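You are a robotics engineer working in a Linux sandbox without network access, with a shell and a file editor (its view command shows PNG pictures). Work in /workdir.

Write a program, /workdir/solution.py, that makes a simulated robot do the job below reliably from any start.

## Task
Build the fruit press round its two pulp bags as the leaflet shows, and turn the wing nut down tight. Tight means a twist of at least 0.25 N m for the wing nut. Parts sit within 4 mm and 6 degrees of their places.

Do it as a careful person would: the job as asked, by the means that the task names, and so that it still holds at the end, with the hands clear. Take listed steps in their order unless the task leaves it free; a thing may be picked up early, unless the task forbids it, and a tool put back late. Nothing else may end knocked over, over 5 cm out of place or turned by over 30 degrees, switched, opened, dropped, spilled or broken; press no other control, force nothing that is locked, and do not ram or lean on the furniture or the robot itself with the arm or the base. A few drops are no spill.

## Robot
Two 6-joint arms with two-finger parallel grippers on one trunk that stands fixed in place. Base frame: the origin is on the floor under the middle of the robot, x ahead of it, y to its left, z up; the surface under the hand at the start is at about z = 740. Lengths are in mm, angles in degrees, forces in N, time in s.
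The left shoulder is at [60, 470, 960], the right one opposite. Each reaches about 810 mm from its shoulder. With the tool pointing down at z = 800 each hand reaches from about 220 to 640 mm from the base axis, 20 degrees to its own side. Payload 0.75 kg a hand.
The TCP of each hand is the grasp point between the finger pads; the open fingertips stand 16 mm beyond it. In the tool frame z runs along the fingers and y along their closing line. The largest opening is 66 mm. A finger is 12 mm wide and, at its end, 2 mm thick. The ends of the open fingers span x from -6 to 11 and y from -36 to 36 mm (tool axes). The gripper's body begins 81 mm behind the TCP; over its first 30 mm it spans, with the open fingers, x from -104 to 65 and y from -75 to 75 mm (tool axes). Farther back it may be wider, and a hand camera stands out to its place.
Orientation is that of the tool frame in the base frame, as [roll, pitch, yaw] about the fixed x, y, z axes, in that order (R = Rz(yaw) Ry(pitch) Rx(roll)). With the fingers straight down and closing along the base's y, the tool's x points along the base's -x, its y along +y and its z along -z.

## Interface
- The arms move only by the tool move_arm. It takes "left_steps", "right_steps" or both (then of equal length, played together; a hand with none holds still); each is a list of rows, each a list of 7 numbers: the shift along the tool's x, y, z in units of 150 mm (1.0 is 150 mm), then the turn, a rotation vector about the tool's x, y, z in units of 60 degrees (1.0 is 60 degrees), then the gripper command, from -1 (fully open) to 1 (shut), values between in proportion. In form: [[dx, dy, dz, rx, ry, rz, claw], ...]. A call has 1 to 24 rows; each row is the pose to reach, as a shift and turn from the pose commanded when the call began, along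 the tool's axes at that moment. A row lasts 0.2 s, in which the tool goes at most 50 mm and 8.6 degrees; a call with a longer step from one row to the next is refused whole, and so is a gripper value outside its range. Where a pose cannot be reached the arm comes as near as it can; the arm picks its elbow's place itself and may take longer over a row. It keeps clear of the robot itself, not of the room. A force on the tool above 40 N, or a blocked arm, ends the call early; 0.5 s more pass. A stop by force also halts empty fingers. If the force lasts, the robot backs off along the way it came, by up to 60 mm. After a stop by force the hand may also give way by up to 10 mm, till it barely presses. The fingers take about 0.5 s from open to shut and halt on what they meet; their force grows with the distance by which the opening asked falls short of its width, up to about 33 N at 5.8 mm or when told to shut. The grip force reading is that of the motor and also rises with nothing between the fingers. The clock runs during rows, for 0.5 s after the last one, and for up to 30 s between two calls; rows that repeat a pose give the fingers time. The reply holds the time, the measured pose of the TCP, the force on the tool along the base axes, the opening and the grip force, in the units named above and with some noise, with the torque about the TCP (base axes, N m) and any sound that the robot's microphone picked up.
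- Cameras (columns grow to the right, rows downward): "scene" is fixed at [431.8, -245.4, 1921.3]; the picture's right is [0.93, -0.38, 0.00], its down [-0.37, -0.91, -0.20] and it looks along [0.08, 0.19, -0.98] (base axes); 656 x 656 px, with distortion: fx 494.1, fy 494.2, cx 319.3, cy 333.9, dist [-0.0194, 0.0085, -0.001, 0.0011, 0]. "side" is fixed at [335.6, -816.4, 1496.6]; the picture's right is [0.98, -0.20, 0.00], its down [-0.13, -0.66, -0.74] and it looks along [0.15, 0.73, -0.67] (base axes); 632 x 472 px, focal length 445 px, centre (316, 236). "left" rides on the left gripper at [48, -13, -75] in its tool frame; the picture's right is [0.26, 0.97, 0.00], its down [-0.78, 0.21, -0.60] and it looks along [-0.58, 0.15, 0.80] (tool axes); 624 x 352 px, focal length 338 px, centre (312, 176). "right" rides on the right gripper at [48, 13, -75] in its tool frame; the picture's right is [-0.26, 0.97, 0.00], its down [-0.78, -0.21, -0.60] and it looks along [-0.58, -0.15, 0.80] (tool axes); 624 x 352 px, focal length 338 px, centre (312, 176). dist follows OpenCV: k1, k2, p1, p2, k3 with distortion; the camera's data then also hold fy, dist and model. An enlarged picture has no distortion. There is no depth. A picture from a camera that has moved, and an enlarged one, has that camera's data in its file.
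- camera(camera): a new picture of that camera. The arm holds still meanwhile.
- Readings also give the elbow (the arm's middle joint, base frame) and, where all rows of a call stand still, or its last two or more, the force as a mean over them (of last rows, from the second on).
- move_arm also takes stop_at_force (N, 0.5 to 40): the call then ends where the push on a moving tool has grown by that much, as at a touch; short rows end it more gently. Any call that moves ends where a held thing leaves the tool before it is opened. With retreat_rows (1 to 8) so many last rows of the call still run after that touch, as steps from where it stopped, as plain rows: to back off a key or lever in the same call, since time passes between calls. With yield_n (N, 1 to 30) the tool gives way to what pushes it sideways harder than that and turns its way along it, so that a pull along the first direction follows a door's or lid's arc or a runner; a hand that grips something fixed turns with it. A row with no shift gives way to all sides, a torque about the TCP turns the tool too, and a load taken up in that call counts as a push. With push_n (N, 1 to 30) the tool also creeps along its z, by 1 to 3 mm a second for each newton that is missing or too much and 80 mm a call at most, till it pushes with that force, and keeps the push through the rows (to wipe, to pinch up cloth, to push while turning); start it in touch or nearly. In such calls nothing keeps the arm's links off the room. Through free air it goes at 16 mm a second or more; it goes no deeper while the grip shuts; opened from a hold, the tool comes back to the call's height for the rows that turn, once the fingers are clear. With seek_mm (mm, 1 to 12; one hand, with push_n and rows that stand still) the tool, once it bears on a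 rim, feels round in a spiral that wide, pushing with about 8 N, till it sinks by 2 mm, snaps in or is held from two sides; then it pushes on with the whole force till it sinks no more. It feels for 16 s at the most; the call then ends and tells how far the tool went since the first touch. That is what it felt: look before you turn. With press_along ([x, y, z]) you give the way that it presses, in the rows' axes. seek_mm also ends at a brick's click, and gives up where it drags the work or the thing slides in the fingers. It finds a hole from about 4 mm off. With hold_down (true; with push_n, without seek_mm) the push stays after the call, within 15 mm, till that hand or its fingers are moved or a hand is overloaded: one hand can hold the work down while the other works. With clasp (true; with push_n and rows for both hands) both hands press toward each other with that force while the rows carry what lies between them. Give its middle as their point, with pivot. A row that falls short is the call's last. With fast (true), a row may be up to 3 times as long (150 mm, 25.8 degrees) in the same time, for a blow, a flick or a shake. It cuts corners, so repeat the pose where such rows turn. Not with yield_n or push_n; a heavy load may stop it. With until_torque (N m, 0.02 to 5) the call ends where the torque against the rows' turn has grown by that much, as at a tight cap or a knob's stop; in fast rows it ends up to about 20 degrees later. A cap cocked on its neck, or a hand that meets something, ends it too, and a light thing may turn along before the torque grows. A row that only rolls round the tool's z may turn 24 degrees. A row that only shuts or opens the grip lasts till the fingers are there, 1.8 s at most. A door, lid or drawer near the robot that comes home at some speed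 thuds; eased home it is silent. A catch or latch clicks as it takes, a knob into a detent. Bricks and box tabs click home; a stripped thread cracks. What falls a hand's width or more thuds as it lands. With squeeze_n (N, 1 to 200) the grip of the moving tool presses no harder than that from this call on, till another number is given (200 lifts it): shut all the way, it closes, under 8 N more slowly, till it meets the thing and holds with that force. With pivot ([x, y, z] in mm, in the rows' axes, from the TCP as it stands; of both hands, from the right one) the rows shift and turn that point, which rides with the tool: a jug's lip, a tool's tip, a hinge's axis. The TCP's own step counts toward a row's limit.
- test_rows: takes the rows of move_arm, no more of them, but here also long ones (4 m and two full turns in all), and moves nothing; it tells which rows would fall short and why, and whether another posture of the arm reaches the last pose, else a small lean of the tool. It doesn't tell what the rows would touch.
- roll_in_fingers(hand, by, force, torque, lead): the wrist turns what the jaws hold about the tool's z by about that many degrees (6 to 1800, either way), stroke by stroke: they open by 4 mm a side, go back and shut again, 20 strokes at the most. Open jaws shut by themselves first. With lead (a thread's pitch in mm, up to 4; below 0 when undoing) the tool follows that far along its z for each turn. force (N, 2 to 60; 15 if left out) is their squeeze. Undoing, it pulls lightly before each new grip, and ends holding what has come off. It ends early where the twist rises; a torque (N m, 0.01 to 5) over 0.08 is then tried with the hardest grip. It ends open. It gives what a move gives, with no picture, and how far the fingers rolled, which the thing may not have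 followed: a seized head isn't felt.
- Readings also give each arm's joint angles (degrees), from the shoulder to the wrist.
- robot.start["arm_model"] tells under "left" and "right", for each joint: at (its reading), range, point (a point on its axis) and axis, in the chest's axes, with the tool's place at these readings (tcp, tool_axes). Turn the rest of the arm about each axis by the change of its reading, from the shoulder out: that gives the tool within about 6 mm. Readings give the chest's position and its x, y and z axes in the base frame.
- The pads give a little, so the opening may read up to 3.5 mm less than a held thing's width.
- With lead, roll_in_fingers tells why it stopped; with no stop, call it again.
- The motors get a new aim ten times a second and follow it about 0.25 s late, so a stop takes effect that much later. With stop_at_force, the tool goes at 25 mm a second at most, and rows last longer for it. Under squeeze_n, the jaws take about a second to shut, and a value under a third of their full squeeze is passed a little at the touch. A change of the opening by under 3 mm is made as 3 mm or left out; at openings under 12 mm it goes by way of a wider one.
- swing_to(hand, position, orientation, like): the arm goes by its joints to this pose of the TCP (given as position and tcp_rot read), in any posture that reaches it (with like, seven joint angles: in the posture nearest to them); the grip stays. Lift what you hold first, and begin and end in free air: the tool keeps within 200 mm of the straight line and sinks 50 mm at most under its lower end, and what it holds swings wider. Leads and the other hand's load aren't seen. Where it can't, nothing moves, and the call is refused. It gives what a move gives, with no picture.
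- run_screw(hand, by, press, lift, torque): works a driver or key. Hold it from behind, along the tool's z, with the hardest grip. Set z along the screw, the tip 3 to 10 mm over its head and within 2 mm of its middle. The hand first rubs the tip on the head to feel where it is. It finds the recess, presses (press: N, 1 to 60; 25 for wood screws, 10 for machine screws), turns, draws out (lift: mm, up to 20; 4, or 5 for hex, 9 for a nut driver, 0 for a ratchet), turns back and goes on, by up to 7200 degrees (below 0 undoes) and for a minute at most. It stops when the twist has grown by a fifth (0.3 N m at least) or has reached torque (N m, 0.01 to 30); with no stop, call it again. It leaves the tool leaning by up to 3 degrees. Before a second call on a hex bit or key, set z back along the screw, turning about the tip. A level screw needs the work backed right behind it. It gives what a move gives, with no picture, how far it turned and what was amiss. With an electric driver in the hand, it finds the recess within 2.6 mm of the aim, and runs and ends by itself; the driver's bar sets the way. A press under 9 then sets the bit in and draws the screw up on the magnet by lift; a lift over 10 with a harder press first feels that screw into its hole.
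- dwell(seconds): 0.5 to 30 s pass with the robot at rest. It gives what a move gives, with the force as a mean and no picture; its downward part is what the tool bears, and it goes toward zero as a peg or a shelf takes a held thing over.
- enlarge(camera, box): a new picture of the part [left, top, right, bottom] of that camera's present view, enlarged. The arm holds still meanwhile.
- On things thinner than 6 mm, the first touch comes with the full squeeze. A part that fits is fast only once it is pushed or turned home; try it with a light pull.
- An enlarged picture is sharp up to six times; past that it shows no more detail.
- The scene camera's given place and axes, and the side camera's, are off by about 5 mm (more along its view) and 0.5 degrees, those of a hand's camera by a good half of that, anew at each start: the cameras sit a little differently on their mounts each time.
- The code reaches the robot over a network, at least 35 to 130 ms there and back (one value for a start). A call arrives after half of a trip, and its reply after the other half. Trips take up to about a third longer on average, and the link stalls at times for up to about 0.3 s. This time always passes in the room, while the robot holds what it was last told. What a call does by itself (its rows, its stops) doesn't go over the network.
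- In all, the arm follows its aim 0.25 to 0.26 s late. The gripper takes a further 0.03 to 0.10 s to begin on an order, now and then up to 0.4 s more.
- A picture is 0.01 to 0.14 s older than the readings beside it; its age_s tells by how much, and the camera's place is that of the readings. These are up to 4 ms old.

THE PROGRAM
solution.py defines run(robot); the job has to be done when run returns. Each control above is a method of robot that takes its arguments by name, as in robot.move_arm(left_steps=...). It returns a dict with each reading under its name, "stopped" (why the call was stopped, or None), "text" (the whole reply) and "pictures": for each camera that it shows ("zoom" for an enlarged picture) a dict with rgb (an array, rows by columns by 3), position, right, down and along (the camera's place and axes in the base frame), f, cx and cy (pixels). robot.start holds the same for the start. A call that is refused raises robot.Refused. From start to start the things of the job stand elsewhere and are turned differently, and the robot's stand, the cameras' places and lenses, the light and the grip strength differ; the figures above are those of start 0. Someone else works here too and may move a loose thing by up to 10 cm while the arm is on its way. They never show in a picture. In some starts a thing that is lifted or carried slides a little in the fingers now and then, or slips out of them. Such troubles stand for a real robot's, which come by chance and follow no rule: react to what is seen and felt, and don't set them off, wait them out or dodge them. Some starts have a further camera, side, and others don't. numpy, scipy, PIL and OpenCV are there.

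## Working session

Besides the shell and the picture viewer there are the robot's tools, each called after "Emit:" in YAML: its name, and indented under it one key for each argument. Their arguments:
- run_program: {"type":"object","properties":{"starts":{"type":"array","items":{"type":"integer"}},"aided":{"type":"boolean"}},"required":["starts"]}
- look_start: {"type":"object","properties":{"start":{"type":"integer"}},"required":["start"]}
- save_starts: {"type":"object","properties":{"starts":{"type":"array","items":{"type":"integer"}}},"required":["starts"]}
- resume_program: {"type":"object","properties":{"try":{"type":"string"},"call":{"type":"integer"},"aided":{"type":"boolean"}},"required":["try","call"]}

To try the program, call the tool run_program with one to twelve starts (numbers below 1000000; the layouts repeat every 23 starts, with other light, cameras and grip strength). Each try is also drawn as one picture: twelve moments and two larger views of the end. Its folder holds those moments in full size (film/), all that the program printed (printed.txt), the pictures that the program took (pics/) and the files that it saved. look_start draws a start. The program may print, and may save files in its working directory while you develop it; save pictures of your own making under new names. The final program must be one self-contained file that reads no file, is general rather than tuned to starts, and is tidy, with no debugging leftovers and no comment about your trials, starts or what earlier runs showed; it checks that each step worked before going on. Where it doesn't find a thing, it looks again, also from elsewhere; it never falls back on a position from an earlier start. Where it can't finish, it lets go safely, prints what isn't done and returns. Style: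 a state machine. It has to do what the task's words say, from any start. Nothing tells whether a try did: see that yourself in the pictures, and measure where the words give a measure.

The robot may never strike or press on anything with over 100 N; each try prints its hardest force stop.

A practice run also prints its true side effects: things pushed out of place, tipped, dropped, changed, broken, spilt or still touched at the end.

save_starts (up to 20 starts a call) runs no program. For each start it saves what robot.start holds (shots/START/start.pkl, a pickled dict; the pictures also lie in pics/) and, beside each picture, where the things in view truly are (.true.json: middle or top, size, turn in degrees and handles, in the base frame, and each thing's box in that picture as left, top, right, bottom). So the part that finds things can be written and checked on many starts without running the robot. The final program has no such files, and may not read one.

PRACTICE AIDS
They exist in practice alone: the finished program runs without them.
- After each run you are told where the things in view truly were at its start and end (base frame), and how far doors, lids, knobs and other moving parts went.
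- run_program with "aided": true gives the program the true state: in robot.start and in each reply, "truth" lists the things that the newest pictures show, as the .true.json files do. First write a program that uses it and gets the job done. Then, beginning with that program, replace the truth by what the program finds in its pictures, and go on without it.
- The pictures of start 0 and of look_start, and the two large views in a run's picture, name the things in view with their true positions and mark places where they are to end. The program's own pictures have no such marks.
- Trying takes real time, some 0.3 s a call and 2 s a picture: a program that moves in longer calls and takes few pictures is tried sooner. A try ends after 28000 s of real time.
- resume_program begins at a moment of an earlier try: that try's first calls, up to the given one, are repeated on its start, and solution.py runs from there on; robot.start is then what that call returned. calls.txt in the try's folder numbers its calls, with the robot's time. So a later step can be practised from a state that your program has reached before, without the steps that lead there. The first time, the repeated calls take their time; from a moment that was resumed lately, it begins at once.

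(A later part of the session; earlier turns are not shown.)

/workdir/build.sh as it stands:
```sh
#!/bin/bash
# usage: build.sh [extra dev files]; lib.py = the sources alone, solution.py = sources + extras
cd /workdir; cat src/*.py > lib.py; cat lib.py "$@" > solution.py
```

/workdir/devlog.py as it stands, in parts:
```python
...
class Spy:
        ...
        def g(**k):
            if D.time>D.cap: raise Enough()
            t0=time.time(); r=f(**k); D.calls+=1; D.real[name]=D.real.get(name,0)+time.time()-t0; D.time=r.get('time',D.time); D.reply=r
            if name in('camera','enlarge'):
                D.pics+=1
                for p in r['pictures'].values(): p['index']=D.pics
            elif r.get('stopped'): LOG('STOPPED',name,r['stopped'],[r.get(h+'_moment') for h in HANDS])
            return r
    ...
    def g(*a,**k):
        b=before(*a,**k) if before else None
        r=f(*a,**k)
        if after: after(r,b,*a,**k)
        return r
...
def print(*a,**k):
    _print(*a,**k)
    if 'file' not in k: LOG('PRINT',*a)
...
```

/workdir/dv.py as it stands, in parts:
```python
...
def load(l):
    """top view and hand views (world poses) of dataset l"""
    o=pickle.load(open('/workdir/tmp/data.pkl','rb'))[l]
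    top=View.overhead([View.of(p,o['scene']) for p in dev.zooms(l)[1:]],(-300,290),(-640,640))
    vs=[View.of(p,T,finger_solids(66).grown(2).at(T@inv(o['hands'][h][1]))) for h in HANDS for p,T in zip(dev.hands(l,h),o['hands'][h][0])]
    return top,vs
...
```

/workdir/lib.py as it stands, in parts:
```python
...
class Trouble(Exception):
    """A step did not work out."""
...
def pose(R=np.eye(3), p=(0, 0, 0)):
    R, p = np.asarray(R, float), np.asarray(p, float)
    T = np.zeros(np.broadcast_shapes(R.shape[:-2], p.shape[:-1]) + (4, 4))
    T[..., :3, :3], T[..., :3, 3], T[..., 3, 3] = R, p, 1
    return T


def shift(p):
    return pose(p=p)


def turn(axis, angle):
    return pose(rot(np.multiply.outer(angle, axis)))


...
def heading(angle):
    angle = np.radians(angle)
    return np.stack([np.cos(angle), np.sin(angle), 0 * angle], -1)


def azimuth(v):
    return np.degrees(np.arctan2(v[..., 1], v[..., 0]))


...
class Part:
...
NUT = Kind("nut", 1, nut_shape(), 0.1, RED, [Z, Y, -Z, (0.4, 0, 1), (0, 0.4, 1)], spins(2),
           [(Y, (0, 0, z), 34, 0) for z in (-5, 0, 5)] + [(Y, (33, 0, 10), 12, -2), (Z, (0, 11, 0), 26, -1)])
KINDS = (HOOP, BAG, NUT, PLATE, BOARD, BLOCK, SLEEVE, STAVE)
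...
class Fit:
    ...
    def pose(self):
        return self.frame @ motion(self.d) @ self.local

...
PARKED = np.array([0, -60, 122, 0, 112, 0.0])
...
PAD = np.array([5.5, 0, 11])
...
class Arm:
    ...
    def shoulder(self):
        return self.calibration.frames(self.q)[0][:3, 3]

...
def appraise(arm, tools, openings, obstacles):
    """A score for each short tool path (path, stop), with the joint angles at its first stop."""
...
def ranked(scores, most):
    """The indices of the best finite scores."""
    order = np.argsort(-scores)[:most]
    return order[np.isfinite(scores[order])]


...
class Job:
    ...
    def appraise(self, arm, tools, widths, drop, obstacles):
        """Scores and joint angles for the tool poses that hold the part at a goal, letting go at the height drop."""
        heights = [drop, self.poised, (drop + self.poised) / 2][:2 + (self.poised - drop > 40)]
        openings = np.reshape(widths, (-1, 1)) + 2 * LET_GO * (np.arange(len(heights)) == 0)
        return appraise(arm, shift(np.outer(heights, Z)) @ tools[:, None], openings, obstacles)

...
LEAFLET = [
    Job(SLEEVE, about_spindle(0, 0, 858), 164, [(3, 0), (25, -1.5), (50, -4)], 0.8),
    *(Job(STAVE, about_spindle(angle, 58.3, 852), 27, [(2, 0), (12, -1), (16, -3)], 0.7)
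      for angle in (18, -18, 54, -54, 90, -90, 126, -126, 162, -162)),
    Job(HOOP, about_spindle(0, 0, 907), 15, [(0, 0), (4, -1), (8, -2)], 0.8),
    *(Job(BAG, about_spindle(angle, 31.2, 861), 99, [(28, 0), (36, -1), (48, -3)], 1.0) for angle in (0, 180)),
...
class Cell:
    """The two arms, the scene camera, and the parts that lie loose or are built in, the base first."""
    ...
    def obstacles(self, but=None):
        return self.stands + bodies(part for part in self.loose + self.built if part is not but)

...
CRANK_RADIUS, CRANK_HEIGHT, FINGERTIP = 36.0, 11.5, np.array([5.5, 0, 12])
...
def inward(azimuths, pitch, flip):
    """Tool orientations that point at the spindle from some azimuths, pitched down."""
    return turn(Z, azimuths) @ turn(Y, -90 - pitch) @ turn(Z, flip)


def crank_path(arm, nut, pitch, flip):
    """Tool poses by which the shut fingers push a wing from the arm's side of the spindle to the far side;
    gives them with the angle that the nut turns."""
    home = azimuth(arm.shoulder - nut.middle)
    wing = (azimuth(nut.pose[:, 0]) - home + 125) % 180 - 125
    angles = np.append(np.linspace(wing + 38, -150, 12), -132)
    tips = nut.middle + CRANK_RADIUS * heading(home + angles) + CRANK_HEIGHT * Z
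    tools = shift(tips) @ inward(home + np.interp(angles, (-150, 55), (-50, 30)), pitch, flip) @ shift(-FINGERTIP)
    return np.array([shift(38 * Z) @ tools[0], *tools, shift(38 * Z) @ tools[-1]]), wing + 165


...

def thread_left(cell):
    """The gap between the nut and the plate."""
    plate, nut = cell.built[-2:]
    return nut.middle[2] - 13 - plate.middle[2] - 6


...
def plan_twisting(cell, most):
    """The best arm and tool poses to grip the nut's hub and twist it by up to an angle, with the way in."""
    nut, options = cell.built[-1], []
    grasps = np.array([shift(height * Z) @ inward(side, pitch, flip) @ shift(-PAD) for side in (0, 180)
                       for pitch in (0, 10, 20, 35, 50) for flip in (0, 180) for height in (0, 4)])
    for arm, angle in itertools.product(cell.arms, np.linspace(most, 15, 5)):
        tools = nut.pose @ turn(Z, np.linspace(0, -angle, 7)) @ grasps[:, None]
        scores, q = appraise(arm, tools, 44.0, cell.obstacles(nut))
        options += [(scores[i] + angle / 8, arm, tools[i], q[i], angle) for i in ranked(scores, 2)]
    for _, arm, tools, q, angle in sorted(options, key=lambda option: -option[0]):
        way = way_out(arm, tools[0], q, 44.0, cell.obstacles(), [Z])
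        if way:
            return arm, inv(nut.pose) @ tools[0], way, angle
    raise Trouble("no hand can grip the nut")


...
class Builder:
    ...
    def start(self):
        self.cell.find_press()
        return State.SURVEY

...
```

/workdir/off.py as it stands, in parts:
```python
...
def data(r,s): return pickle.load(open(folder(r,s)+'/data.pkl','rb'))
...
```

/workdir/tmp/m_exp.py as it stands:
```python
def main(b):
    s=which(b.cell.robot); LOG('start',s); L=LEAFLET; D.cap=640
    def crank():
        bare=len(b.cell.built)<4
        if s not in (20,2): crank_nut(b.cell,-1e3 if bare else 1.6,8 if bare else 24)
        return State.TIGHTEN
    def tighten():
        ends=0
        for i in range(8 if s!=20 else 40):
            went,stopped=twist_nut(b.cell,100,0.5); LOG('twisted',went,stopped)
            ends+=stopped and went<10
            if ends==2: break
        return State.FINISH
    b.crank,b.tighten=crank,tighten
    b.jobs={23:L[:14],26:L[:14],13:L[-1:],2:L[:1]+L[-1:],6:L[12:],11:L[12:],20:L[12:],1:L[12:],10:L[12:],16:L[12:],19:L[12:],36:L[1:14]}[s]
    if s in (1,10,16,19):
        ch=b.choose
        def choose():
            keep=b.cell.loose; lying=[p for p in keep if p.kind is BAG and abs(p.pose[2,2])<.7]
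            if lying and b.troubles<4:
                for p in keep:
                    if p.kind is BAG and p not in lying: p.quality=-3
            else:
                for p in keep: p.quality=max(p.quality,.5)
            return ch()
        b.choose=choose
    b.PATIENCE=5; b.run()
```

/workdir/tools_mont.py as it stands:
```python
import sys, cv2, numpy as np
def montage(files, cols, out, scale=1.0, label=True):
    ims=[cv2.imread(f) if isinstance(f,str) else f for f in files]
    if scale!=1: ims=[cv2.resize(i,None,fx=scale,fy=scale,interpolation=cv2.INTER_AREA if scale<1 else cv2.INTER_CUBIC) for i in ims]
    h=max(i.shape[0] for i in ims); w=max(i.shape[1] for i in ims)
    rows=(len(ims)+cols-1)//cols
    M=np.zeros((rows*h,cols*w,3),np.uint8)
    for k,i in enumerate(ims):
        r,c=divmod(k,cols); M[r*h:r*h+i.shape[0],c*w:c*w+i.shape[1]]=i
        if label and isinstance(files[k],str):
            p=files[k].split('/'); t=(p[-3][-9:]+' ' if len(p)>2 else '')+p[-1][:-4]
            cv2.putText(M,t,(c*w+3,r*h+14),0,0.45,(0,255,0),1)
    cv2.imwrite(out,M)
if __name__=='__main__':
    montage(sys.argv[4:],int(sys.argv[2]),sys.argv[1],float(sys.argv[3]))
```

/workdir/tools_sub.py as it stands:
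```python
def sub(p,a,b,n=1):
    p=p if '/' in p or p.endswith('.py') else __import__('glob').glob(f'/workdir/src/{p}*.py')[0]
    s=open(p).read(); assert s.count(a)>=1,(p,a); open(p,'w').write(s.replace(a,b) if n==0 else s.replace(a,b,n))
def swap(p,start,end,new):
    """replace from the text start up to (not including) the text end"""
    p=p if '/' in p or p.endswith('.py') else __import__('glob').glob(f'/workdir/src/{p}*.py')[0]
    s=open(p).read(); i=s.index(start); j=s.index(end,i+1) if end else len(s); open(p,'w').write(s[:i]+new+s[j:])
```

```bash
cd /workdir && cat devlog.py devstarts.py mock.py dv.py lg fv.py tools_sub.py
```

```text
# ======================================================================== development only
import pickle, time, os, traceback, sys
np.set_printoptions(precision=1, suppress=True, linewidth=250)
class D: cap=1e9; log=None; pics=0; time=0; calls=0; servo=[]; n=0; fits=[]; robot=None; states={}; real={}
def LOG(*a):
    if D.log is None: D.log=open('log.txt','w',buffering=1)
    print(f'{D.time:.0f}s c{D.calls} u{time.process_time():.0f}',*a,file=D.log)
class Spy:
    def __init__(s,r): s.r=r; s.start=r.start; s.Refused=r.Refused
    def __getattr__(s,name):
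        f=getattr(s.r,name)
        def g(**k):
            if D.time>D.cap: raise Enough()
            t0=time.time(); r=f(**k); D.calls+=1; D.real[name]=D.real.get(name,0)+time.time()-t0; D.time=r.get('time',D.time); D.reply=r
            if name in('camera','enlarge'):
                D.pics+=1
                for p in r['pictures'].values(): p['index']=D.pics
            elif r.get('stopped'): LOG('STOPPED',name,r['stopped'],[r.get(h+'_moment') for h in HANDS])
            return r
        return g
def wrap(owner,name,after=None,before=None):
    f=owner[name] if isinstance(owner,dict) else getattr(owner,name)
    def g(*a,**k):
        b=before(*a,**k) if before else None
        r=f(*a,**k)
        if after: after(r,b,*a,**k)
        return r
    if isinstance(owner,dict): owner[name]=g
    else: setattr(owner,name,g)
_of=View.of.__func__
def _of2(cls,picture,*a,**k):
    v=_of(cls,picture,*a,**k); v.index=picture.get('index'); return v
View.of=classmethod(_of2)
def tile(view,part,guess,cover,size=300):
    d=np.linalg.norm(part.middle-view.eye); radius=np.linalg.norm(part.kind.corners,axis=1).max()+18
    k=max(size/(2*radius*view.focal/d),size/view.size[0]); c=np.clip(view.project(part.middle),np.minimum(size/2/k,view.size/2),np.maximum(view.size-size/2/k,view.size/2))
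    M=np.array([[k,0,size/2-k*c[0]],[0,k,size/2-k*c[1]]])
    im=cv2.warpAffine((255*(np.clip(view.image[...,::-1]-12,0,255)/255)**.75).astype(np.uint8),M,(size,size))
    e=part.kind.edges.at(part.pose); L=D.cell.built[0].edges
    for e,col,cv in ((e,(0,255,0),cover+part.kind.core.at(part.pose)),(L,(255,128,0),cover.grown(-1)+part.solids)):
        e=e[view.shown(e,cv)]
        for a,b in zip(view.project(e.points-.4*e.halves),view.project(e.points+.4*e.halves)):
            cv2.line(im,tuple(((M@[*a,1])*16).astype(int).tolist()),tuple(((M@[*b,1])*16).astype(int).tolist()),col,1,cv2.LINE_AA,4)
    cv2.putText(im,f'{D.n}/{getattr(view,"index","")} q{part.quality:.2f}',(3,14),0,.45,(255,255,255),1)
    return im
def _measured(r,b,cell,part,views,frame,sigmas,wide,cover):
    D.cell=cell; D.n+=1; who=sys._getframe(2).f_code.co_name
    LOG(f'  fit{D.n} {who} {part.kind.name} q{r.quality:.2f} views',[getattr(v,'index',None) for v in views],'d',twist(inv(frame)@r.pose@inv(part.pose)@frame),'at',r.middle)
    os.makedirs('fits',exist_ok=True)
    if views: cv2.imwrite(f'fits/{D.n:03d}.jpg',np.hstack([tile(v,r,part,cover) for v in views]),[1,88])
    D.fits.append(dict(n=D.n,who=who,kind=part.kind.name,guess=part.pose,pose=r.pose,q=r.quality,frame=frame,sigmas=sigmas,wide=wide,cover=(cover.planes.astype(np.float32),cover.corners.astype(np.float32)) if who!='take' else None,built=[(p.kind.name,p.pose) for p in cell.built],
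        views=[dict(index=getattr(v,'index',None),T=v.T,doubt=v.doubt,q=getattr(v,'q',None),opening=getattr(v,'opening',None),cover=(v.cover.planes.astype(np.float32),v.cover.corners.astype(np.float32))) for v in views],arms=[(a.q,a.opening,a.tool) for a in cell.arms]))
wrap(Cell,'measure',_measured)
_refine=locate_camera
def _located(r,T0,view,*a):
    LOG(f'    cam {getattr(view,"index","top")}',*((f'q{r.quality:.2f} n{r.count}',r.d[:3],r.d[3:].round(2).tolist()) if r else ['none']))
wrap(globals(),'locate_camera',_located)
def _zoomed(r,T0,cell,*a):
    if np.abs(T0-cell.press).max()>1e-6: LOG('    PRESS MOVED to',twist(cell.press)[[0,1,5]])
wrap(Cell,'press_zoom',_zoomed,lambda cell,*a:cell.press.copy())
_solve=Fit.solve
def _solve2(f,*a,**k):
    r=_solve(f,*a,**k)
    if f.edges is BASE.edges: LOG(f'    pan q{f.quality:.2f} n{f.count}',f.d[[0,1,5]])
    return r
Fit.solve=_solve2
def _glided(r,q0,arm,*tools,**k):
    want=arm.joints(tools[-1],arm.q); aim=joints_near(arm.hand,arm.q,arm.aim)
    D.servo.append(dict(hand=arm.hand,q0=q0,want=want,aim=aim,q=arm.q,weight=arm.slack.weight,kind=arm.load and arm.load.kind.name,free=k.get('free',True),legs=len(tools),time=D.time,state=arm.slack.state.copy(),force=arm.force,op='glide'))
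    foot=PAD if not arm.load else apply(arm.load.pose,arm.load.kind.corners)[np.argsort(apply(arm.held.pose,arm.load.kind.corners)[:,2])[:len(arm.load.kind.corners)//2]].mean(0)
    LOG(f'  glide {arm.hand[0]}{"" if k.get("free",True) else "*"} {np.linalg.norm(arm.tool[:3,3]-arm.calibration.tool(q0)[:3,3]):.0f}mm miss',arm.miss(tools[-1],foot),'F',arm.force.round(),*(['M',arm.moment.round(2).tolist()] if 'until_torque' in k else []),f'open {arm.opening}')
wrap(Arm,'glide',_glided,lambda arm,*a,**k:arm.q.copy())
def _swung(r,q0,arm,*stops):
    q=stops[-1]
    D.servo.append(dict(hand=arm.hand,q0=q0,want=q,aim=joints_near(arm.hand,arm.q,arm.aim),q=arm.q,weight=arm.slack.weight,kind=arm.load and arm.load.kind.name,free=True,time=D.time,op='swing'))
    LOG(f'  swing {arm.hand[0]}',q.round().astype(int),len(stops),'err',arm.q-q)
wrap(Arm,'swing',_swung,lambda arm,*a:arm.q.copy())
wrap(Arm,'set_jaws',lambda r,b,arm,o,*a,**k:LOG(f'  jaws {arm.hand[0]} {o:.0f} -> {arm.opening} force',D.reply.get(arm.hand+'_finger_force')))
def _surveyed(r,b,cell,*a):
    LOG('survey',' '.join(f'{p.kind.name[:3]}{p.middle.round().astype(int).tolist()}q{p.quality*100:.0f}'.replace(', ',',') for p in cell.loose))
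    for a in cell.arms: LOG('cal',a.hand,a.calibration.values[6:12],a.calibration.values[16:])
wrap(Cell,'survey',_surveyed)
def _finder(r,b,f,top,views,parts):
    D.finder=f
wrap(Finder,'__init__',_finder)
def _top(r,b,cell,*a):
    f=D.finder; im=(255*(np.clip(f.top.image[...,::-1]-12,0,255)/255)**.8).astype(np.uint8)
    for p in f.parts:
        e=p.kind.edges.at(p.pose); e=e[f.top.shown(e,p.kind.core.at(p.pose))]
        cv2.polylines(im,f.top.project(e.points[:,None]+e.halves[:,None]*[[.5],[-.5]]).round().astype(np.int32),False,(0,255,0),1)
    cv2.imwrite(f'survey{D.pics}.jpg',cv2.rotate(im,cv2.ROTATE_90_COUNTERCLOCKWISE))
    pickle.dump(dict(scene=cell.scene,pics=D.pics,built=[(p.kind.name,p.pose) for p in cell.built],loose=[(p.kind.name,p.pose,p.quality) for p in cell.loose],views=[dict(index=v.index,T=v.T,doubt=v.doubt,cover=(v.cover.planes,v.cover.corners)) for v in f.views[1:]]),open(f'survey{D.pics}.pkl','wb')); D.finder=None
wrap(Cell,'survey',_top)
wrap(globals(),'look_at_nut',lambda r,b,cell,t:LOG(f'NUT asked {t:.0f} went {r:.0f} z {cell.built[-1].middle[2]:.2f} yaw {azimuth(cell.built[-1].pose[:,0]):.0f} gap {thread_left(cell):.2f}'))
wrap(globals(),'plan_twisting',lambda r,b,*a:LOG('TWIST',r[0].hand,'dir',r[1][:3,2],'x',r[1][:3,0],'q',r[2].q[0].round(),'angle',r[3]))
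wrap(globals(),'plan_cranking',lambda r,b,*a:LOG('CRANK',r[0].hand,r[1],r[2].round()))
class Enough(BaseException): pass
def describe(p):
    if isinstance(p,tuple): return 'pass '+describe(p[1])
    if isinstance(p,Taking): return f'take {p.part.kind.name}{p.part.middle.round()} {p.arm.hand} w{p.width:.0f} pad{apply(p.grasp,PAD[None])[0].round()} dir{p.tool[:3,2].round(2).tolist()} q{p.q.round()} way{p.way.shifts[1].round()} score {p.score:.1f} skew {np.linalg.norm(twist(inv(p.grasp)@p.approach)[3:]):.0f}'
    if isinstance(p,Putting): return f'put {p.goal[:3,3].round()} drop {p.drop} q{p.way_in.q[0].round()} in{p.way_in.shifts.round().tolist()} back{p.way_back.shifts[1].round()} score {p.score:.1f}'
    return str(p)
def snapshot(b):
    c=b.cell; P=lambda ps:[(p.kind.name,p.pose,p.quality) for p in ps]
    return dict(calls=D.calls,left=len(b.jobs),loose=P(c.loose),built=P(c.built),scene=c.scene,close_up=c.close_up,whole={k:(v[:,:,:0] if k=='rgb' else v) for k,v in c.robot.start['pictures']['scene'].items()},
        arms=[dict(aim=a.aim,q=a.q,claw=a.claw,opening=a.opening,width=a.width,cal=dict(a.calibration.__dict__),slack={k:np.copy(v) for k,v in a.slack.__dict__.items() if k!='hand'},load=a.load and P([a.load])[0]) for a in c.arms])
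for _s in State:
    if _s is not State.END:
        def _before(b,_s=_s):
            D.cell=b.cell; LOG(_s.name,b.jobs and b.job.kind.name,describe(b.plan) if _s.name in('PICK','HAND_OVER','PUT') else '')
            if b.cell.scene is not None: D.states[D.calls,_s.name]=snapshot(b)
        wrap(Builder,_s.name.lower(),None,_before)
_print=print
def print(*a,**k):
    _print(*a,**k)
    if 'file' not in k: LOG('PRINT',*a)
def main(builder): builder.run()
def resume_from(robot): return None
def run(robot):
    try:
        spy=Spy(robot); src=resume_from(robot)
        if src:
            folder,call=src[:2]; folder='/workdir/runs/'+folder; D.time=robot.start.get('time',0)
            spy.start=pickle.load(open(folder+'/start.pkl' if os.path.exists(folder+'/start.pkl') else '/workdir/shots/%s/start.pkl'%folder.split('start')[1],'rb'))
        pickle.dump({k:v for k,v in spy.start.items() if k!='truth'},open('start.pkl','wb'))
        b=Builder(spy)
        if src:
            S=pickle.load(open(folder+'/states.pkl','rb')); key=[k for k in S if k[0]==call][-1]; restore(b,S[key]); b.jobs=b.jobs[len(b.jobs)-S[key]['left']:]; D.calls=call; D.state=State[key[1]]; b.jobs and b.rate_grasps()
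        main(b)
    except Enough: _print('cut off'); LOG('cut off')
    except Exception: LOG(traceback.format_exc()); _print(traceback.format_exc()[-600:])
    finally:
        pickle.dump(dict(servo=D.servo,fits=D.fits),open('data.pkl','wb')); pickle.dump(D.states,open('states.pkl','wb'))
        _print(f'time {D.time:.0f} calls {D.calls} pics {D.pics} cpu {time.process_time():.0f}'); LOG({k:round(v) for k,v in D.real.items()})
KIND={k.name:k for k in KINDS+(BASE,)}
def restore(b,s):
    c=b.cell; P=lambda ps:[Part(KIND[n],np.array(T),q) for n,T,q in ps]
    c.loose,c.built,c.scene=P(s['loose']),P(s['built']),s['scene']; c.close_up=s['close_up']; c.stands=RACK_SOLID+TRUNK.at(s['arms'][0]['cal']['base'])
    for a,t in zip(c.arms,s['arms']):
        a.aim,a.q,a.claw,a.opening,a.width=t['aim'],t['q'],t['claw'],t['opening'],t['width']; a.calibration.__dict__.update(t['cal']); a.slack.__dict__.update(t['slack']); a.slack.weight=float(a.slack.weight)
        a.load=t['load'] and P([t['load']])[0]
STARTS={(334,113,1005,269,-104,1074):0,(322,147,1035,310,-171,1106):1,(282,62,1065,349,-229,1070):2,(330,126,1037,275,-89,1081):3,(338,99,1043,268,-104,1066):4,(344,78,1033,296,-193,1132):5,(345,69,1004,343,-238,1042):6,(328,130,1005,324,-138,1005):7,(325,138,1030,264,-116,1072):8,(273,94,1085,325,-137,1039):9,(281,68,1045,316,-158,1093):10,(344,74,1004,322,-145,1049):11,(274,91,1076,314,-163,1106):12,(308,175,1060,340,-91,1004):13,(319,152,1063,334,-115,1005):14,(332,119,1005,325,-137,1062):15,(324,141,1005,304,-180,1097):16,(332,119,1005,302,-184,1107):17,(340,95,1004,330,-126,1004):18,(344,76,1004,341,-240,1063):19,(266,113,1073,272,-95,1078):20,(377,179,1005,335,-109,1005):21,(304,180,1102,321,-144,1005):22,(315,161,1064,326,-132,1006):23,(335,110,1005,304,-180,1094):24,(348,54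,1004,315,-160,1082):25,(324,140,1035,332,-120,1005):26,(338,101,1048,326,-133,1051):27,(345,71,1004,407,-358,1067):28,(282,60,1082,443,-334,1045):29,(340,94,1004,270,-102,1072):30,(308,174,1105,278,-77,1078):31,(335,112,1027,390,-217,1006):32,(337,105,1005,350,-228,1059):33,(344,75,1004,378,-176,1005):34,(266,113,1088,313,-165,1063):35,(323,144,1061,335,-111,1005):36,(316,158,1051,333,-114,1005):37,(338,102,1004,320,-148,1006):38,(327,134,1036,321,-145,1005):39}
def which(robot):
    p=np.array(robot.start['left_position']+robot.start['right_position']); return STARTS[min(STARTS,key=lambda k:np.abs(p-k).sum())]
"""Kinematic mock: perfect arms, no pictures. usage: ./py mock.py layouts..."""
import sys, os, pickle, time, traceback, numpy as np, dev
import warnings; warnings.simplefilter('ignore')
def one(l):
    os.makedirs(f'/workdir/tmp/mock{l}',exist_ok=True); os.chdir(f'/workdir/tmp/mock{l}')
    G={'__name__':'sol'}; exec(compile(open('/workdir/lib.py').read()+open('/workdir/devlog.py').read(),'sol.py','exec'),G)
    class S: pass
    s=S(); s.__dict__=G; K={k.name:k for k in s.KINDS}
    o=pickle.load(open('/workdir/tmp/data.pkl','rb'))[l]
    class Robot:
        class Refused(Exception): pass
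        def __init__(r):
            r.start=dev.start(l); r.t=0; r.q={h:np.delete(r.start[h+'_joint angles'],2).astype(float) for h in s.HANDS}; r.open={h:66. for h in s.HANDS}; r.b=None; r.gripped={}
        def reply(r):
            d=dict(time=r.t,stopped=None,text='')
            for h in s.HANDS:
                T=s.forward(h,r.q[h]); d.update({h+'_position':T[:3,3],h+'_tcp_rot':s.Rotation.from_matrix(T[:3,:3]).as_euler('xyz',degrees=True),h+'_joint angles':np.insert(r.q[h],2,0),h+'_opening':r.open[h],h+'_contact_force':[0,0,0],h+'_moment':[0,0,0],h+'_finger_force':0})
            return d
        def swing_to(r,hand,position,orientation,like): r.q[hand]=np.delete(like,2); r.t+=2.5; return r.reply()
        def dwell(r,seconds): r.t+=seconds; return r.reply()
        def move_arm(r,**k):
            for h in s.HANDS:
                if h+'_steps' in k:
                    rows=np.array(k[h+'_steps']); T=s.forward(h,r.q[h]); prev=T; assert len(rows)<=24
                    for row in rows:
                        N=T@s.motion(row[:6]*[150,150,150,60,60,60]); d=s.twist(s.inv(prev)@N); prev=N
                        if np.linalg.norm(d[:3])>50 or np.linalg.norm(d[3:])>8.6: raise r.Refused(f'step {d}')
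                        r.q[h]=s.joints_near(h,r.q[h],N)
                    r.open[h]=max(33*(1-rows[-1,6]),r.gripped.get(h,0)); r.t+=.5+.2*len(rows)
            return r.reply()
        def camera(r,camera):
            a=[a for a in r.b.cell.arms if a.hand==camera][0]; T=s.forward(camera,r.q[camera])@a.calibration.given_mount
            return dict(pictures={camera:dict(rgb=np.zeros((352,624,3),np.uint8),position=T[:3,3],right=T[:3,0],down=T[:3,1],along=T[:3,2],f=338,cx=312,cy=176)})
        def enlarge(r,camera,box): return dict(pictures=dict(zoom=dict(rgb=np.zeros((64,64,3),np.uint8),f=338,cx=32,cy=32)))
    r=Robot(); b=r.b=s.Builder(s.Spy(r)); c=b.cell
    def find_press():
        for a in c.arms: a.swing(s.PARKED); a.calibration.base=o['hands'][a.hand][2].base
        c.scene=o['scene']; c.stands=s.RACK_SOLID+s.TRUNK.at(a.calibration.base)
    def survey(*a):
        for a in c.arms: c.park(a)
        if not c.loose and len(c.built)==1:
            c.loose=[s.Part(K[n],T,q) for n,T,q in pickle.load(open(f'/workdir/tmp/parts{l}.pkl','rb')) if q>.5]
            for p in c.loose: p.pose=s.shift(max(0,-s.GROUND.distance(p.points,5).min()-1)*s.Z)@p.pose
        else: raise s.Trouble('skip')
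    c.press_zoom=lambda *a:c.zoom(890*s.Z,140); c.find_press,c.survey=find_press,survey; c.measure=lambda part,*a,**k:s.Part(part.kind,part.pose,.8); G['locate_camera']=lambda *a:None
    s.Slack.lag=lambda self,q,ch:0*q; s.Slack.learn=lambda *a:None
    take=G['take']
    def take2(cell,taking,*a):
        r.gripped[taking.arm.hand]=taking.width; return take(cell,taking,*a)
    G['take']=take2
    rec=b.recover; skipped=[]
    def recover():
        if not b.jobs: return s.State.FINISH
        skipped.append(b.job.kind.name); b.troubles=0
        for a in c.arms: a.hold(None); r.q[a.hand]=s.PARKED.copy(); a.read(r.reply()); a.aim=s.forward(a.hand,a.q)
        c.built.append(s.Part(b.job.kind,b.job.goals[0])); b.jobs.pop(0); return s.State.CHOOSE if b.jobs else s.State.FINISH
    b.recover=recover
    hold=s.Arm.hold
    def hold2(a,load):
        if not load: r.gripped.pop(a.hand,None)
        hold(a,load)
    s.Arm.hold=hold2; out=[]; G['_print']=lambda *a,**k:print(*a,**k) if 'file' in k else out.append(' '.join(map(str,a)))
    t=time.process_time()
    try: b.run()
    except Exception: out.append(traceback.format_exc()[-900:])
    return f'{l}: sim {r.t:.0f}s pics {s.D.pics} calls {s.D.calls} cpu {time.process_time()-t:.0f} | '+' | '.join(out)
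if __name__=='__main__':
    from multiprocessing import Pool
    for o in Pool(2).imap(one,list(map(int,sys.argv[1:])) or range(23)): print(o,flush=True)
import sys; sys.path.insert(0,'/workdir')
import dev, pickle, time, glob, json
from lib import *
from tools_mont import montage
np.set_printoptions(precision=2,suppress=True,linewidth=200)
def read_pose(r,h): return pose(Rotation.from_euler('xyz',r[h+'_tcp_rot'],degrees=True).as_matrix(),r[h+'_position'])
def unshade(view):
    return np.ascontiguousarray(np.clip(view.image-12,0,255)[...,::-1].astype(np.uint8))
def draw(view,items,scale=2,cover=Solids(),gamma=.8):
    im=cv2.resize((255*(unshade(view)/255)**gamma).astype(np.uint8),None,fx=scale,fy=scale,interpolation=cv2.INTER_CUBIC)
    for it in items:
        e,col=it[:2]; e=e[view.shown(e,it[2] if len(it)>2 else cover)]
        for a,b in zip(view.project(e.points-.55*e.halves),view.project(e.points+.55*e.halves)):
            cv2.line(im,tuple((((a+.5)*scale-.5)*16).astype(int).tolist()),tuple((((b+.5)*scale-.5)*16).astype(int).tolist()),col,1,cv2.LINE_AA,4)
    return im
def dataset(l,verbose=False):
    Zs=dev.zooms(l); st=dev.start(l); t0=time.process_time()
    base=find_kit(Zs[0]); T0=base@camera_pose(Zs[0])
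    top=View.overhead([View.of(p,T0) for p in Zs[1:]],(-300,290),(-640,640)); before=top.T
    f=locate_camera(top,spread([12,12,8,.5,.5,.6])); t1=time.process_time()
    if verbose: print(l,'kit',twist(inv(base)),'scene',f.d,round(f.quality,2),round(t1-t0,1),'s')
    log=pickle.load(open(dev.rundir(l)+'/log.pkl','rb')); views={}; cal={}
    for h in HANDS:
        mount=inv(read_pose(st,h))@camera_pose(st['pictures'][h]); c=cal[h]=Calibration(h,base,mount); views[h]=[]; out=[]
        for p,e in zip(dev.hands(l,h),[e for e in log if e['h']==h]):
            q=joints_near(h,np.delete(e['r'][h+'_joint angles'],2),camera_pose(p)@inv(mount))
            T,cov=c.expect(q); v=View.of(p,T); 
            v.cover=finger_solids(66).grown(3).at(c.tool(q))
            f=locate_camera(v,cov); c.learn(q,v.T,f.information); v.q=q; v.cover=finger_solids(66).grown(2).at(v.T@inv(c.mount)); views[h].append(v)
            out.append(f'{f.quality:.2f}/{f.count:.0f}/{np.linalg.norm(f.d[:3]):.1f}')
        res=np.array([twist(inv(c.expect(v.q)[0])@v.T) for v in views[h]])
        if verbose: print('  ',h[0],' '.join(out),'res',np.abs(res[:,:3]).max().round(1),np.abs(res[:,3:]).max().round(2),'roll',c.values[11].round(1),'cam',c.values[16:].round(1),round(time.process_time()-t1,1),'s'); t1=time.process_time()
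    return dict(base=base,top=top,views=views,cal=cal)

def shape_fit(build,params,items,rounds=6,slacks=(2,1.5,1,.8,.6,.5),sig=3.0,verbose=True):
    """items: dicts(views, pose, frame(optional), cov, cover). build(p)->(edges, body). Fits params with each item's pose free."""
    p=dict(params); names=list(p); p0=np.array([p[n] for n in names],float)
    for it in range(rounds):
        slack=slacks[min(it,len(slacks)-1)]
        E0,body=build(p); dE=[]
        for n in names:
            for eps in (1e-4,-1e-4):
                E1=build({**p,n:p[n]+eps})[0]
                if len(E1)==len(E0): break
            dE.append((E1.points-E0.points)/eps)
        dE=np.array(dE); k=len(names); Hs=np.eye(k)/sig**2; gs=(p0-np.array([p[n] for n in names]))/sig**2; Q=[]
        for m in items:
            fr=m.get('frame'); 
            f=Fit(E0,m['pose'],m['views'],m['pose'] if fr is None else fr,m['cov'],m.get('cover',Solids()),body).refine((slack,slack,slack)); m['pose']=T=f.pose; Q.append(f.quality); m['q']=f.quality
            H=np.zeros((6+k,6+k)); g=np.zeros(6+k); H[:6,:6]=f.prior; F=f.frame
            pl=E0.at(T); cover=f.cover+f.body.at(T)
            for view in m['views']:
                s=view.shown(pl,cover)
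                if s.sum()<3: continue
                e=pl[s]; normal,offset,weight=view.probe(e,slack)
                ray=(e.points-view.eye)@view.T[:3,:3]; scale=view.focal/ray[:,2]
                push=np.c_[normal,-(normal*ray[:,:2]).sum(1)/ray[:,2]]@view.T[:3,:3].T*scale[:,None]
                Js=np.einsum('knj,nj->nk',dE[:,s]@T[:3,:3].T,push)
                pu,le=push@F[:3,:3],(e.points-F[:3,3])@F[:3,:3]
                J=np.hstack([pu,np.radians(np.cross(le,pu)),Js]); W=J.T*(weight/(.25+(.25*scale)**2)/4)
                H+=W@J; g+=W@offset
            A=np.linalg.inv(H[:6,:6]); Hs+=H[6:,6:]-H[6:,:6]@A@H[:6,6:]; gs+=g[6:]-H[6:,:6]@A@g[:6]
        d=np.linalg.solve(Hs,gs)
        for n,x in zip(names,d): p[n]+=x
        if verbose and it in (0,rounds-1): print('q',np.mean(Q).round(3),' '.join(f'{n}={p[n]:.2f}'+(f'({s:.2f})' if s>.15 else '') for n,s in zip(names,np.sqrt(np.diag(np.linalg.inv(Hs))))))
    return p

def load(l):
    """top view and hand views (world poses) of dataset l"""
    o=pickle.load(open('/workdir/tmp/data.pkl','rb'))[l]
    top=View.overhead([View.of(p,o['scene']) for p in dev.zooms(l)[1:]],(-300,290),(-640,640))
    vs=[View.of(p,T,finger_solids(66).grown(2).at(T@inv(o['hands'][h][1]))) for h in HANDS for p,T in zip(dev.hands(l,h),o['hands'][h][0])]
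    return top,vs
def crop(view,point,radius,size=300,items=(),cover=Solids()):
    d=np.linalg.norm(point-view.eye); c=view.project(np.asarray(point,float)); k=size/(2*radius*view.focal/d)
    if not view.inside(c,5): return None
    M=np.array([[k,0,size/2-k*c[0]],[0,k,size/2-k*c[1]]]); im=cv2.warpAffine((255*(unshade(view)/255)**.75).astype(np.uint8),M,(size,size),flags=cv2.INTER_CUBIC)
    for it in items:
        e,col=it[:2]; e=e[view.shown(e,it[2] if len(it)>2 else cover)]
        for a,b in zip(view.project(e.points-.5*e.halves),view.project(e.points+.5*e.halves)):
            cv2.line(im,tuple(((M@[*a,1])*16).astype(int).tolist()),tuple(((M@[*b,1])*16).astype(int).tolist()),col,1,cv2.LINE_AA,4)
    return im
def sheet(ims,cols,out='tmp/a.png'):
    ims=[i for i in ims if i is not None]; ims+=[0*ims[0]]*(-len(ims)%cols)
    cv2.imwrite(out,np.vstack([np.hstack(ims[i:i+cols]) for i in range(0,len(ims),cols)]))
def true_parts(l):
    T=dev.truth(l); s=[t for t in T if 'sleeve' in t['name']][0]; c=np.array(s['centre'])*[1,1,0]+[165,155,0]
    return [dict(t,at=np.array(t['centre'])-c) for t in T]
#!/bin/bash
# lg run start from to : compact log
awk -v a=${3:-0} -v b=${4:-99999} '{c=substr($2,2)+0; if(c>=a&&c<=b) print}' /workdir/runs/$(printf %03d $1)_start$2/log.txt | sed -E 's/ u[0-9]+ +/ /; s/\[ +/[/g; s/ +/ /g; s/\. / /g; s/\.\]/]/g; s/, /,/g' | cut -c1-${W:-230}
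import sys,cv2,numpy as np
# fv.py run start n n n ... : fit overlays in rows up to 1500 px
out=sys.argv[1]; ims=[]
for a in sys.argv[2:]:
    if ':' in a: d='/workdir/runs/%03d_start%s'%(int(a.split(':')[0]),a.split(':')[1]); continue
    if a[0]=='p':
        import glob; fs=sorted(glob.glob(d+'/pics/*.png')); fs=[f for f in fs if not f.split('/')[-1].startswith('000')]; im=cv2.imread(fs[int(a[1:])-1]); ims.append(cv2.resize(im,(im.shape[1]*300//im.shape[0],300),interpolation=cv2.INTER_AREA)); continue
    lo,hi=(a.split('-')*2)[:2]
    for n in range(int(lo),int(hi)+1):
        im=cv2.imread(d+'/fits/%03d.jpg'%n)
        if im is not None: ims+=np.split(im,im.shape[1]//300,1)
rows=[[]]
for im in ims:
    if sum(i.shape[1] for i in rows[-1])+im.shape[1]>1600: rows.append([])
    rows[-1].append(im)
rows=[np.hstack(r) for r in rows]; W=max(r.shape[1] for r in rows)
cv2.imwrite(f'/workdir/tmp/{out}.png',np.vstack([np.pad(r,((0,0),(0,W-r.shape[1]),(0,0))) for r in rows]))
def sub(p,a,b,n=1):
    p=p if '/' in p or p.endswith('.py') else __import__('glob').glob(f'/workdir/src/{p}*.py')[0]
    s=open(p).read(); assert s.count(a)>=1,(p,a); open(p,'w').write(s.replace(a,b) if n==0 else s.replace(a,b,n))
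def swap(p,start,end,new):
    """replace from the text start up to (not including) the text end"""
    p=p if '/' in p or p.endswith('.py') else __import__('glob').glob(f'/workdir/src/{p}*.py')[0]
    s=open(p).read(); i=s.index(start); j=s.index(end,i+1) if end else len(s); open(p,'w').write(s[:i]+new+s[j:])
```

```bash
cd /workdir && python - <<'E'
from tools_sub import *
swap('75','def crank_path','def thread_left','''def crank_path(arm, nut, pitch, flip, swing):
    """Tool poses by which the shut fingers push a wing from the arm's side of the spindle to the far side,
    swinging round with it by up to an angle; gives them with the angle that the nut turns."""
    home, end = azimuth(arm.shoulder - nut.middle), -110 - 0.8 * swing
    wing = (azimuth(nut.pose[:, 0]) - home - end - 25) % 180 + end + 25
    angles = np.append(np.linspace(wing + 38, end, 12), end + 18)
    tips = nut.middle + CRANK_RADIUS * heading(home + angles) + CRANK_HEIGHT * Z
    tools = shift(tips) @ inward(home + np.interp(angles, (end, end + 205), (-swing, 30)), pitch, flip) @ shift(-FINGERTIP)
    return np.array([shift(38 * Z) @ tools[0], *tools, shift(38 * Z) @ tools[-1]]), wing - end + 15


def plan_cranking(cell):
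    """The arm and style for cranking, with the readings at the start."""
    styles = list(itertools.product((0, 10, 20, 30), (0, 180), (50, 35, 20)))
    options, middle = [], cell.built[-1].middle - 14 * Z
    for arm in cell.arms:
        nuts = [Part(NUT, shift(middle) @ turn(Z, azimuth(arm.shoulder - middle) + 90 - 0.8 * swing)) for *_, swing in styles]
        scores, q = appraise(arm, np.array([crank_path(arm, nut, *style)[0] for nut, style in zip(nuts, styles)]), 0.0,
                             cell.obstacles(cell.built[-1]))
        options += [(scores[i] + styles[i][2] / 15, arm, styles[i], q[i]) for i in ranked(scores, 6)]
    if not options:
        raise Trouble("no hand can crank the nut")
    return max(options, key=lambda option: option[0])[1:]


''')
E
./build.sh && cat > tmp/q4.py <<'E'
from dv import *
K={k.name:k for k in KINDS}
class R: pass
for l in range(23):
    o=pickle.load(open('/workdir/tmp/data.pkl','rb'))[l]; r=R(); r.start=dev.start(l); c=Cell(r)
    for a in c.arms: k=o['hands'][a.hand][2]; a.calibration.base=k.base; a.calibration.values=k.values; a.q=PARKED.copy()
    c.built+=[Part(j.kind,j.goals[0]) for j in LEAFLET]
    try: a,st,q=plan_cranking(c); s=f'{a.hand[0]} {st}'
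    except Trouble: s='nocrank'
    out=[]
    if l in (1,3,5,13):
      for yaw in range(0,180,20):
        c.built[-1].pose=shift(976*Z)@turn(Z,yaw)
        try: a,g,w,an=plan_twisting(c,100); out.append(f'{yaw}:{a.hand[0]}{an:.0f}p{np.degrees(np.arcsin(-g[2,2])):.0f}')
        except Trouble as t: out.append(f'{yaw}:none')
    print(l,[round(np.linalg.norm(a.shoulder[:2])) for a in c.arms],s,' '.join(out))
E
time ./py tmp/q4.py
```

```text
0 [670, 644] r (10, 180, 50) 
1 [673, 718] l (10, 180, 35) 0:l79p10 20:r15p10 40:r15p35 60:r36p35 80:r58p10 100:l15p10 120:l36p10 140:l58p10 160:l79p10
2 [671, 639] r (10, 180, 50) 
3 [607, 717] l (10, 180, 50) 0:l100p50 20:l100p10 40:r15p35 60:r36p35 80:r58p35 100:l15p35 120:l36p50 140:l58p50 160:l79p50
4 [678, 640] r (10, 180, 50) 
5 [746, 644] r (10, 180, 50) 0:r15p20 20:r36p10 40:r58p10 60:r79p10 80:r79p50 100:r79p10 120:l15p10 140:l15p35 160:l15p10
6 [668, 640] r (10, 180, 50) 
7 [671, 645] r (10, 180, 50) 
8 [605, 718] l (10, 180, 50) 
9 [678, 646] r (10, 180, 50) 
10 [675, 643] r (10, 180, 50) 
11 [679, 643] r (10, 180, 50) 
12 [669, 642] r (10, 180, 50) 
13 [644, 750] l (10, 180, 50) 0:l79p50 20:l79p10 40:r15p10 60:none 80:r15p10 100:l15p20 120:l36p20 140:l58p10 160:l79p10
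14 [599, 716] l (10, 180, 50) 
15 [670, 640] r (10, 180, 50) 
16 [670, 646] r (10, 180, 50) 
17 [673, 645] r (10, 180, 50) 
18 [671, 653] r (10, 180, 50) 
19 [669, 642] r (10, 180, 50) 
20 [671, 711] l (10, 180, 35) 
21 [600, 720] l (10, 180, 50) 
22 [601, 717] l (10, 180, 50) 
real	0m7.149s
user	0m6.939s
sys	0m0.132s
```

```bash
cd /workdir && python - <<'E'
from tools_sub import *
sub('75','''    grasps = np.array([shift(height * Z) @ inward(side, pitch, flip) @ shift(-PAD) for side in (0, 180)
                       for pitch in (0, 10, 20, 35, 50) for flip in (0, 180) for height in (0, 4)])
    for arm, angle in itertools.product(cell.arms, np.linspace(most, 15, 5)):''','''    styles = list(itertools.product((0, 180), (0, 12, -12), (0, 10, 20, 35, 50), (0, 180), (0, 4)))
    grasps = np.array([shift(height * Z) @ inward(side + askew, pitch, flip) @ shift(-PAD)
                       for side, askew, pitch, flip, height in styles])
    for arm, angle in itertools.product(cell.arms, np.geomspace(most, 12, 8)):''')
sub('75','''        options += [(scores[i] + angle / 8, arm''','''        scores -= 0.1 * np.abs(styles)[:, 1]
        options += [(scores[i] + angle / 8, arm''')
E
./build.sh && sed -i 's/for l in range(23)/for l in (1,3,5,13)/' tmp/q4.py && time ./py tmp/q4.py; ./build.sh devlog.py devstarts.py tmp/m_exp.py
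```

```text
1 [673, 718] l (10, 180, 35) 0:l74p10 20:l100p35 40:r30p35 60:r40p35 80:r55p10 100:r55p10 120:l30p10 140:l55p10 160:l74p10
3 [607, 717] l (10, 180, 50) 0:l100p50 20:l100p10 40:l100p10 60:r55p10 80:r55p35 100:l40p20 120:l55p10 140:l74p10 160:l100p10
5 [746, 644] r (10, 180, 50) 0:r22p20 20:r55p10 40:r74p10 60:r100p10 80:r74p50 100:r100p10 120:l16p10 140:l12p35 160:r16p10
13 [644, 750] l (10, 180, 50) 0:l100p10 20:l74p10 40:l100p10 60:r12p20 80:r22p10 100:l30p20 120:l40p10 140:l74p10 160:l74p10
real	0m8.799s
user	0m8.718s
sys	0m0.056s
```

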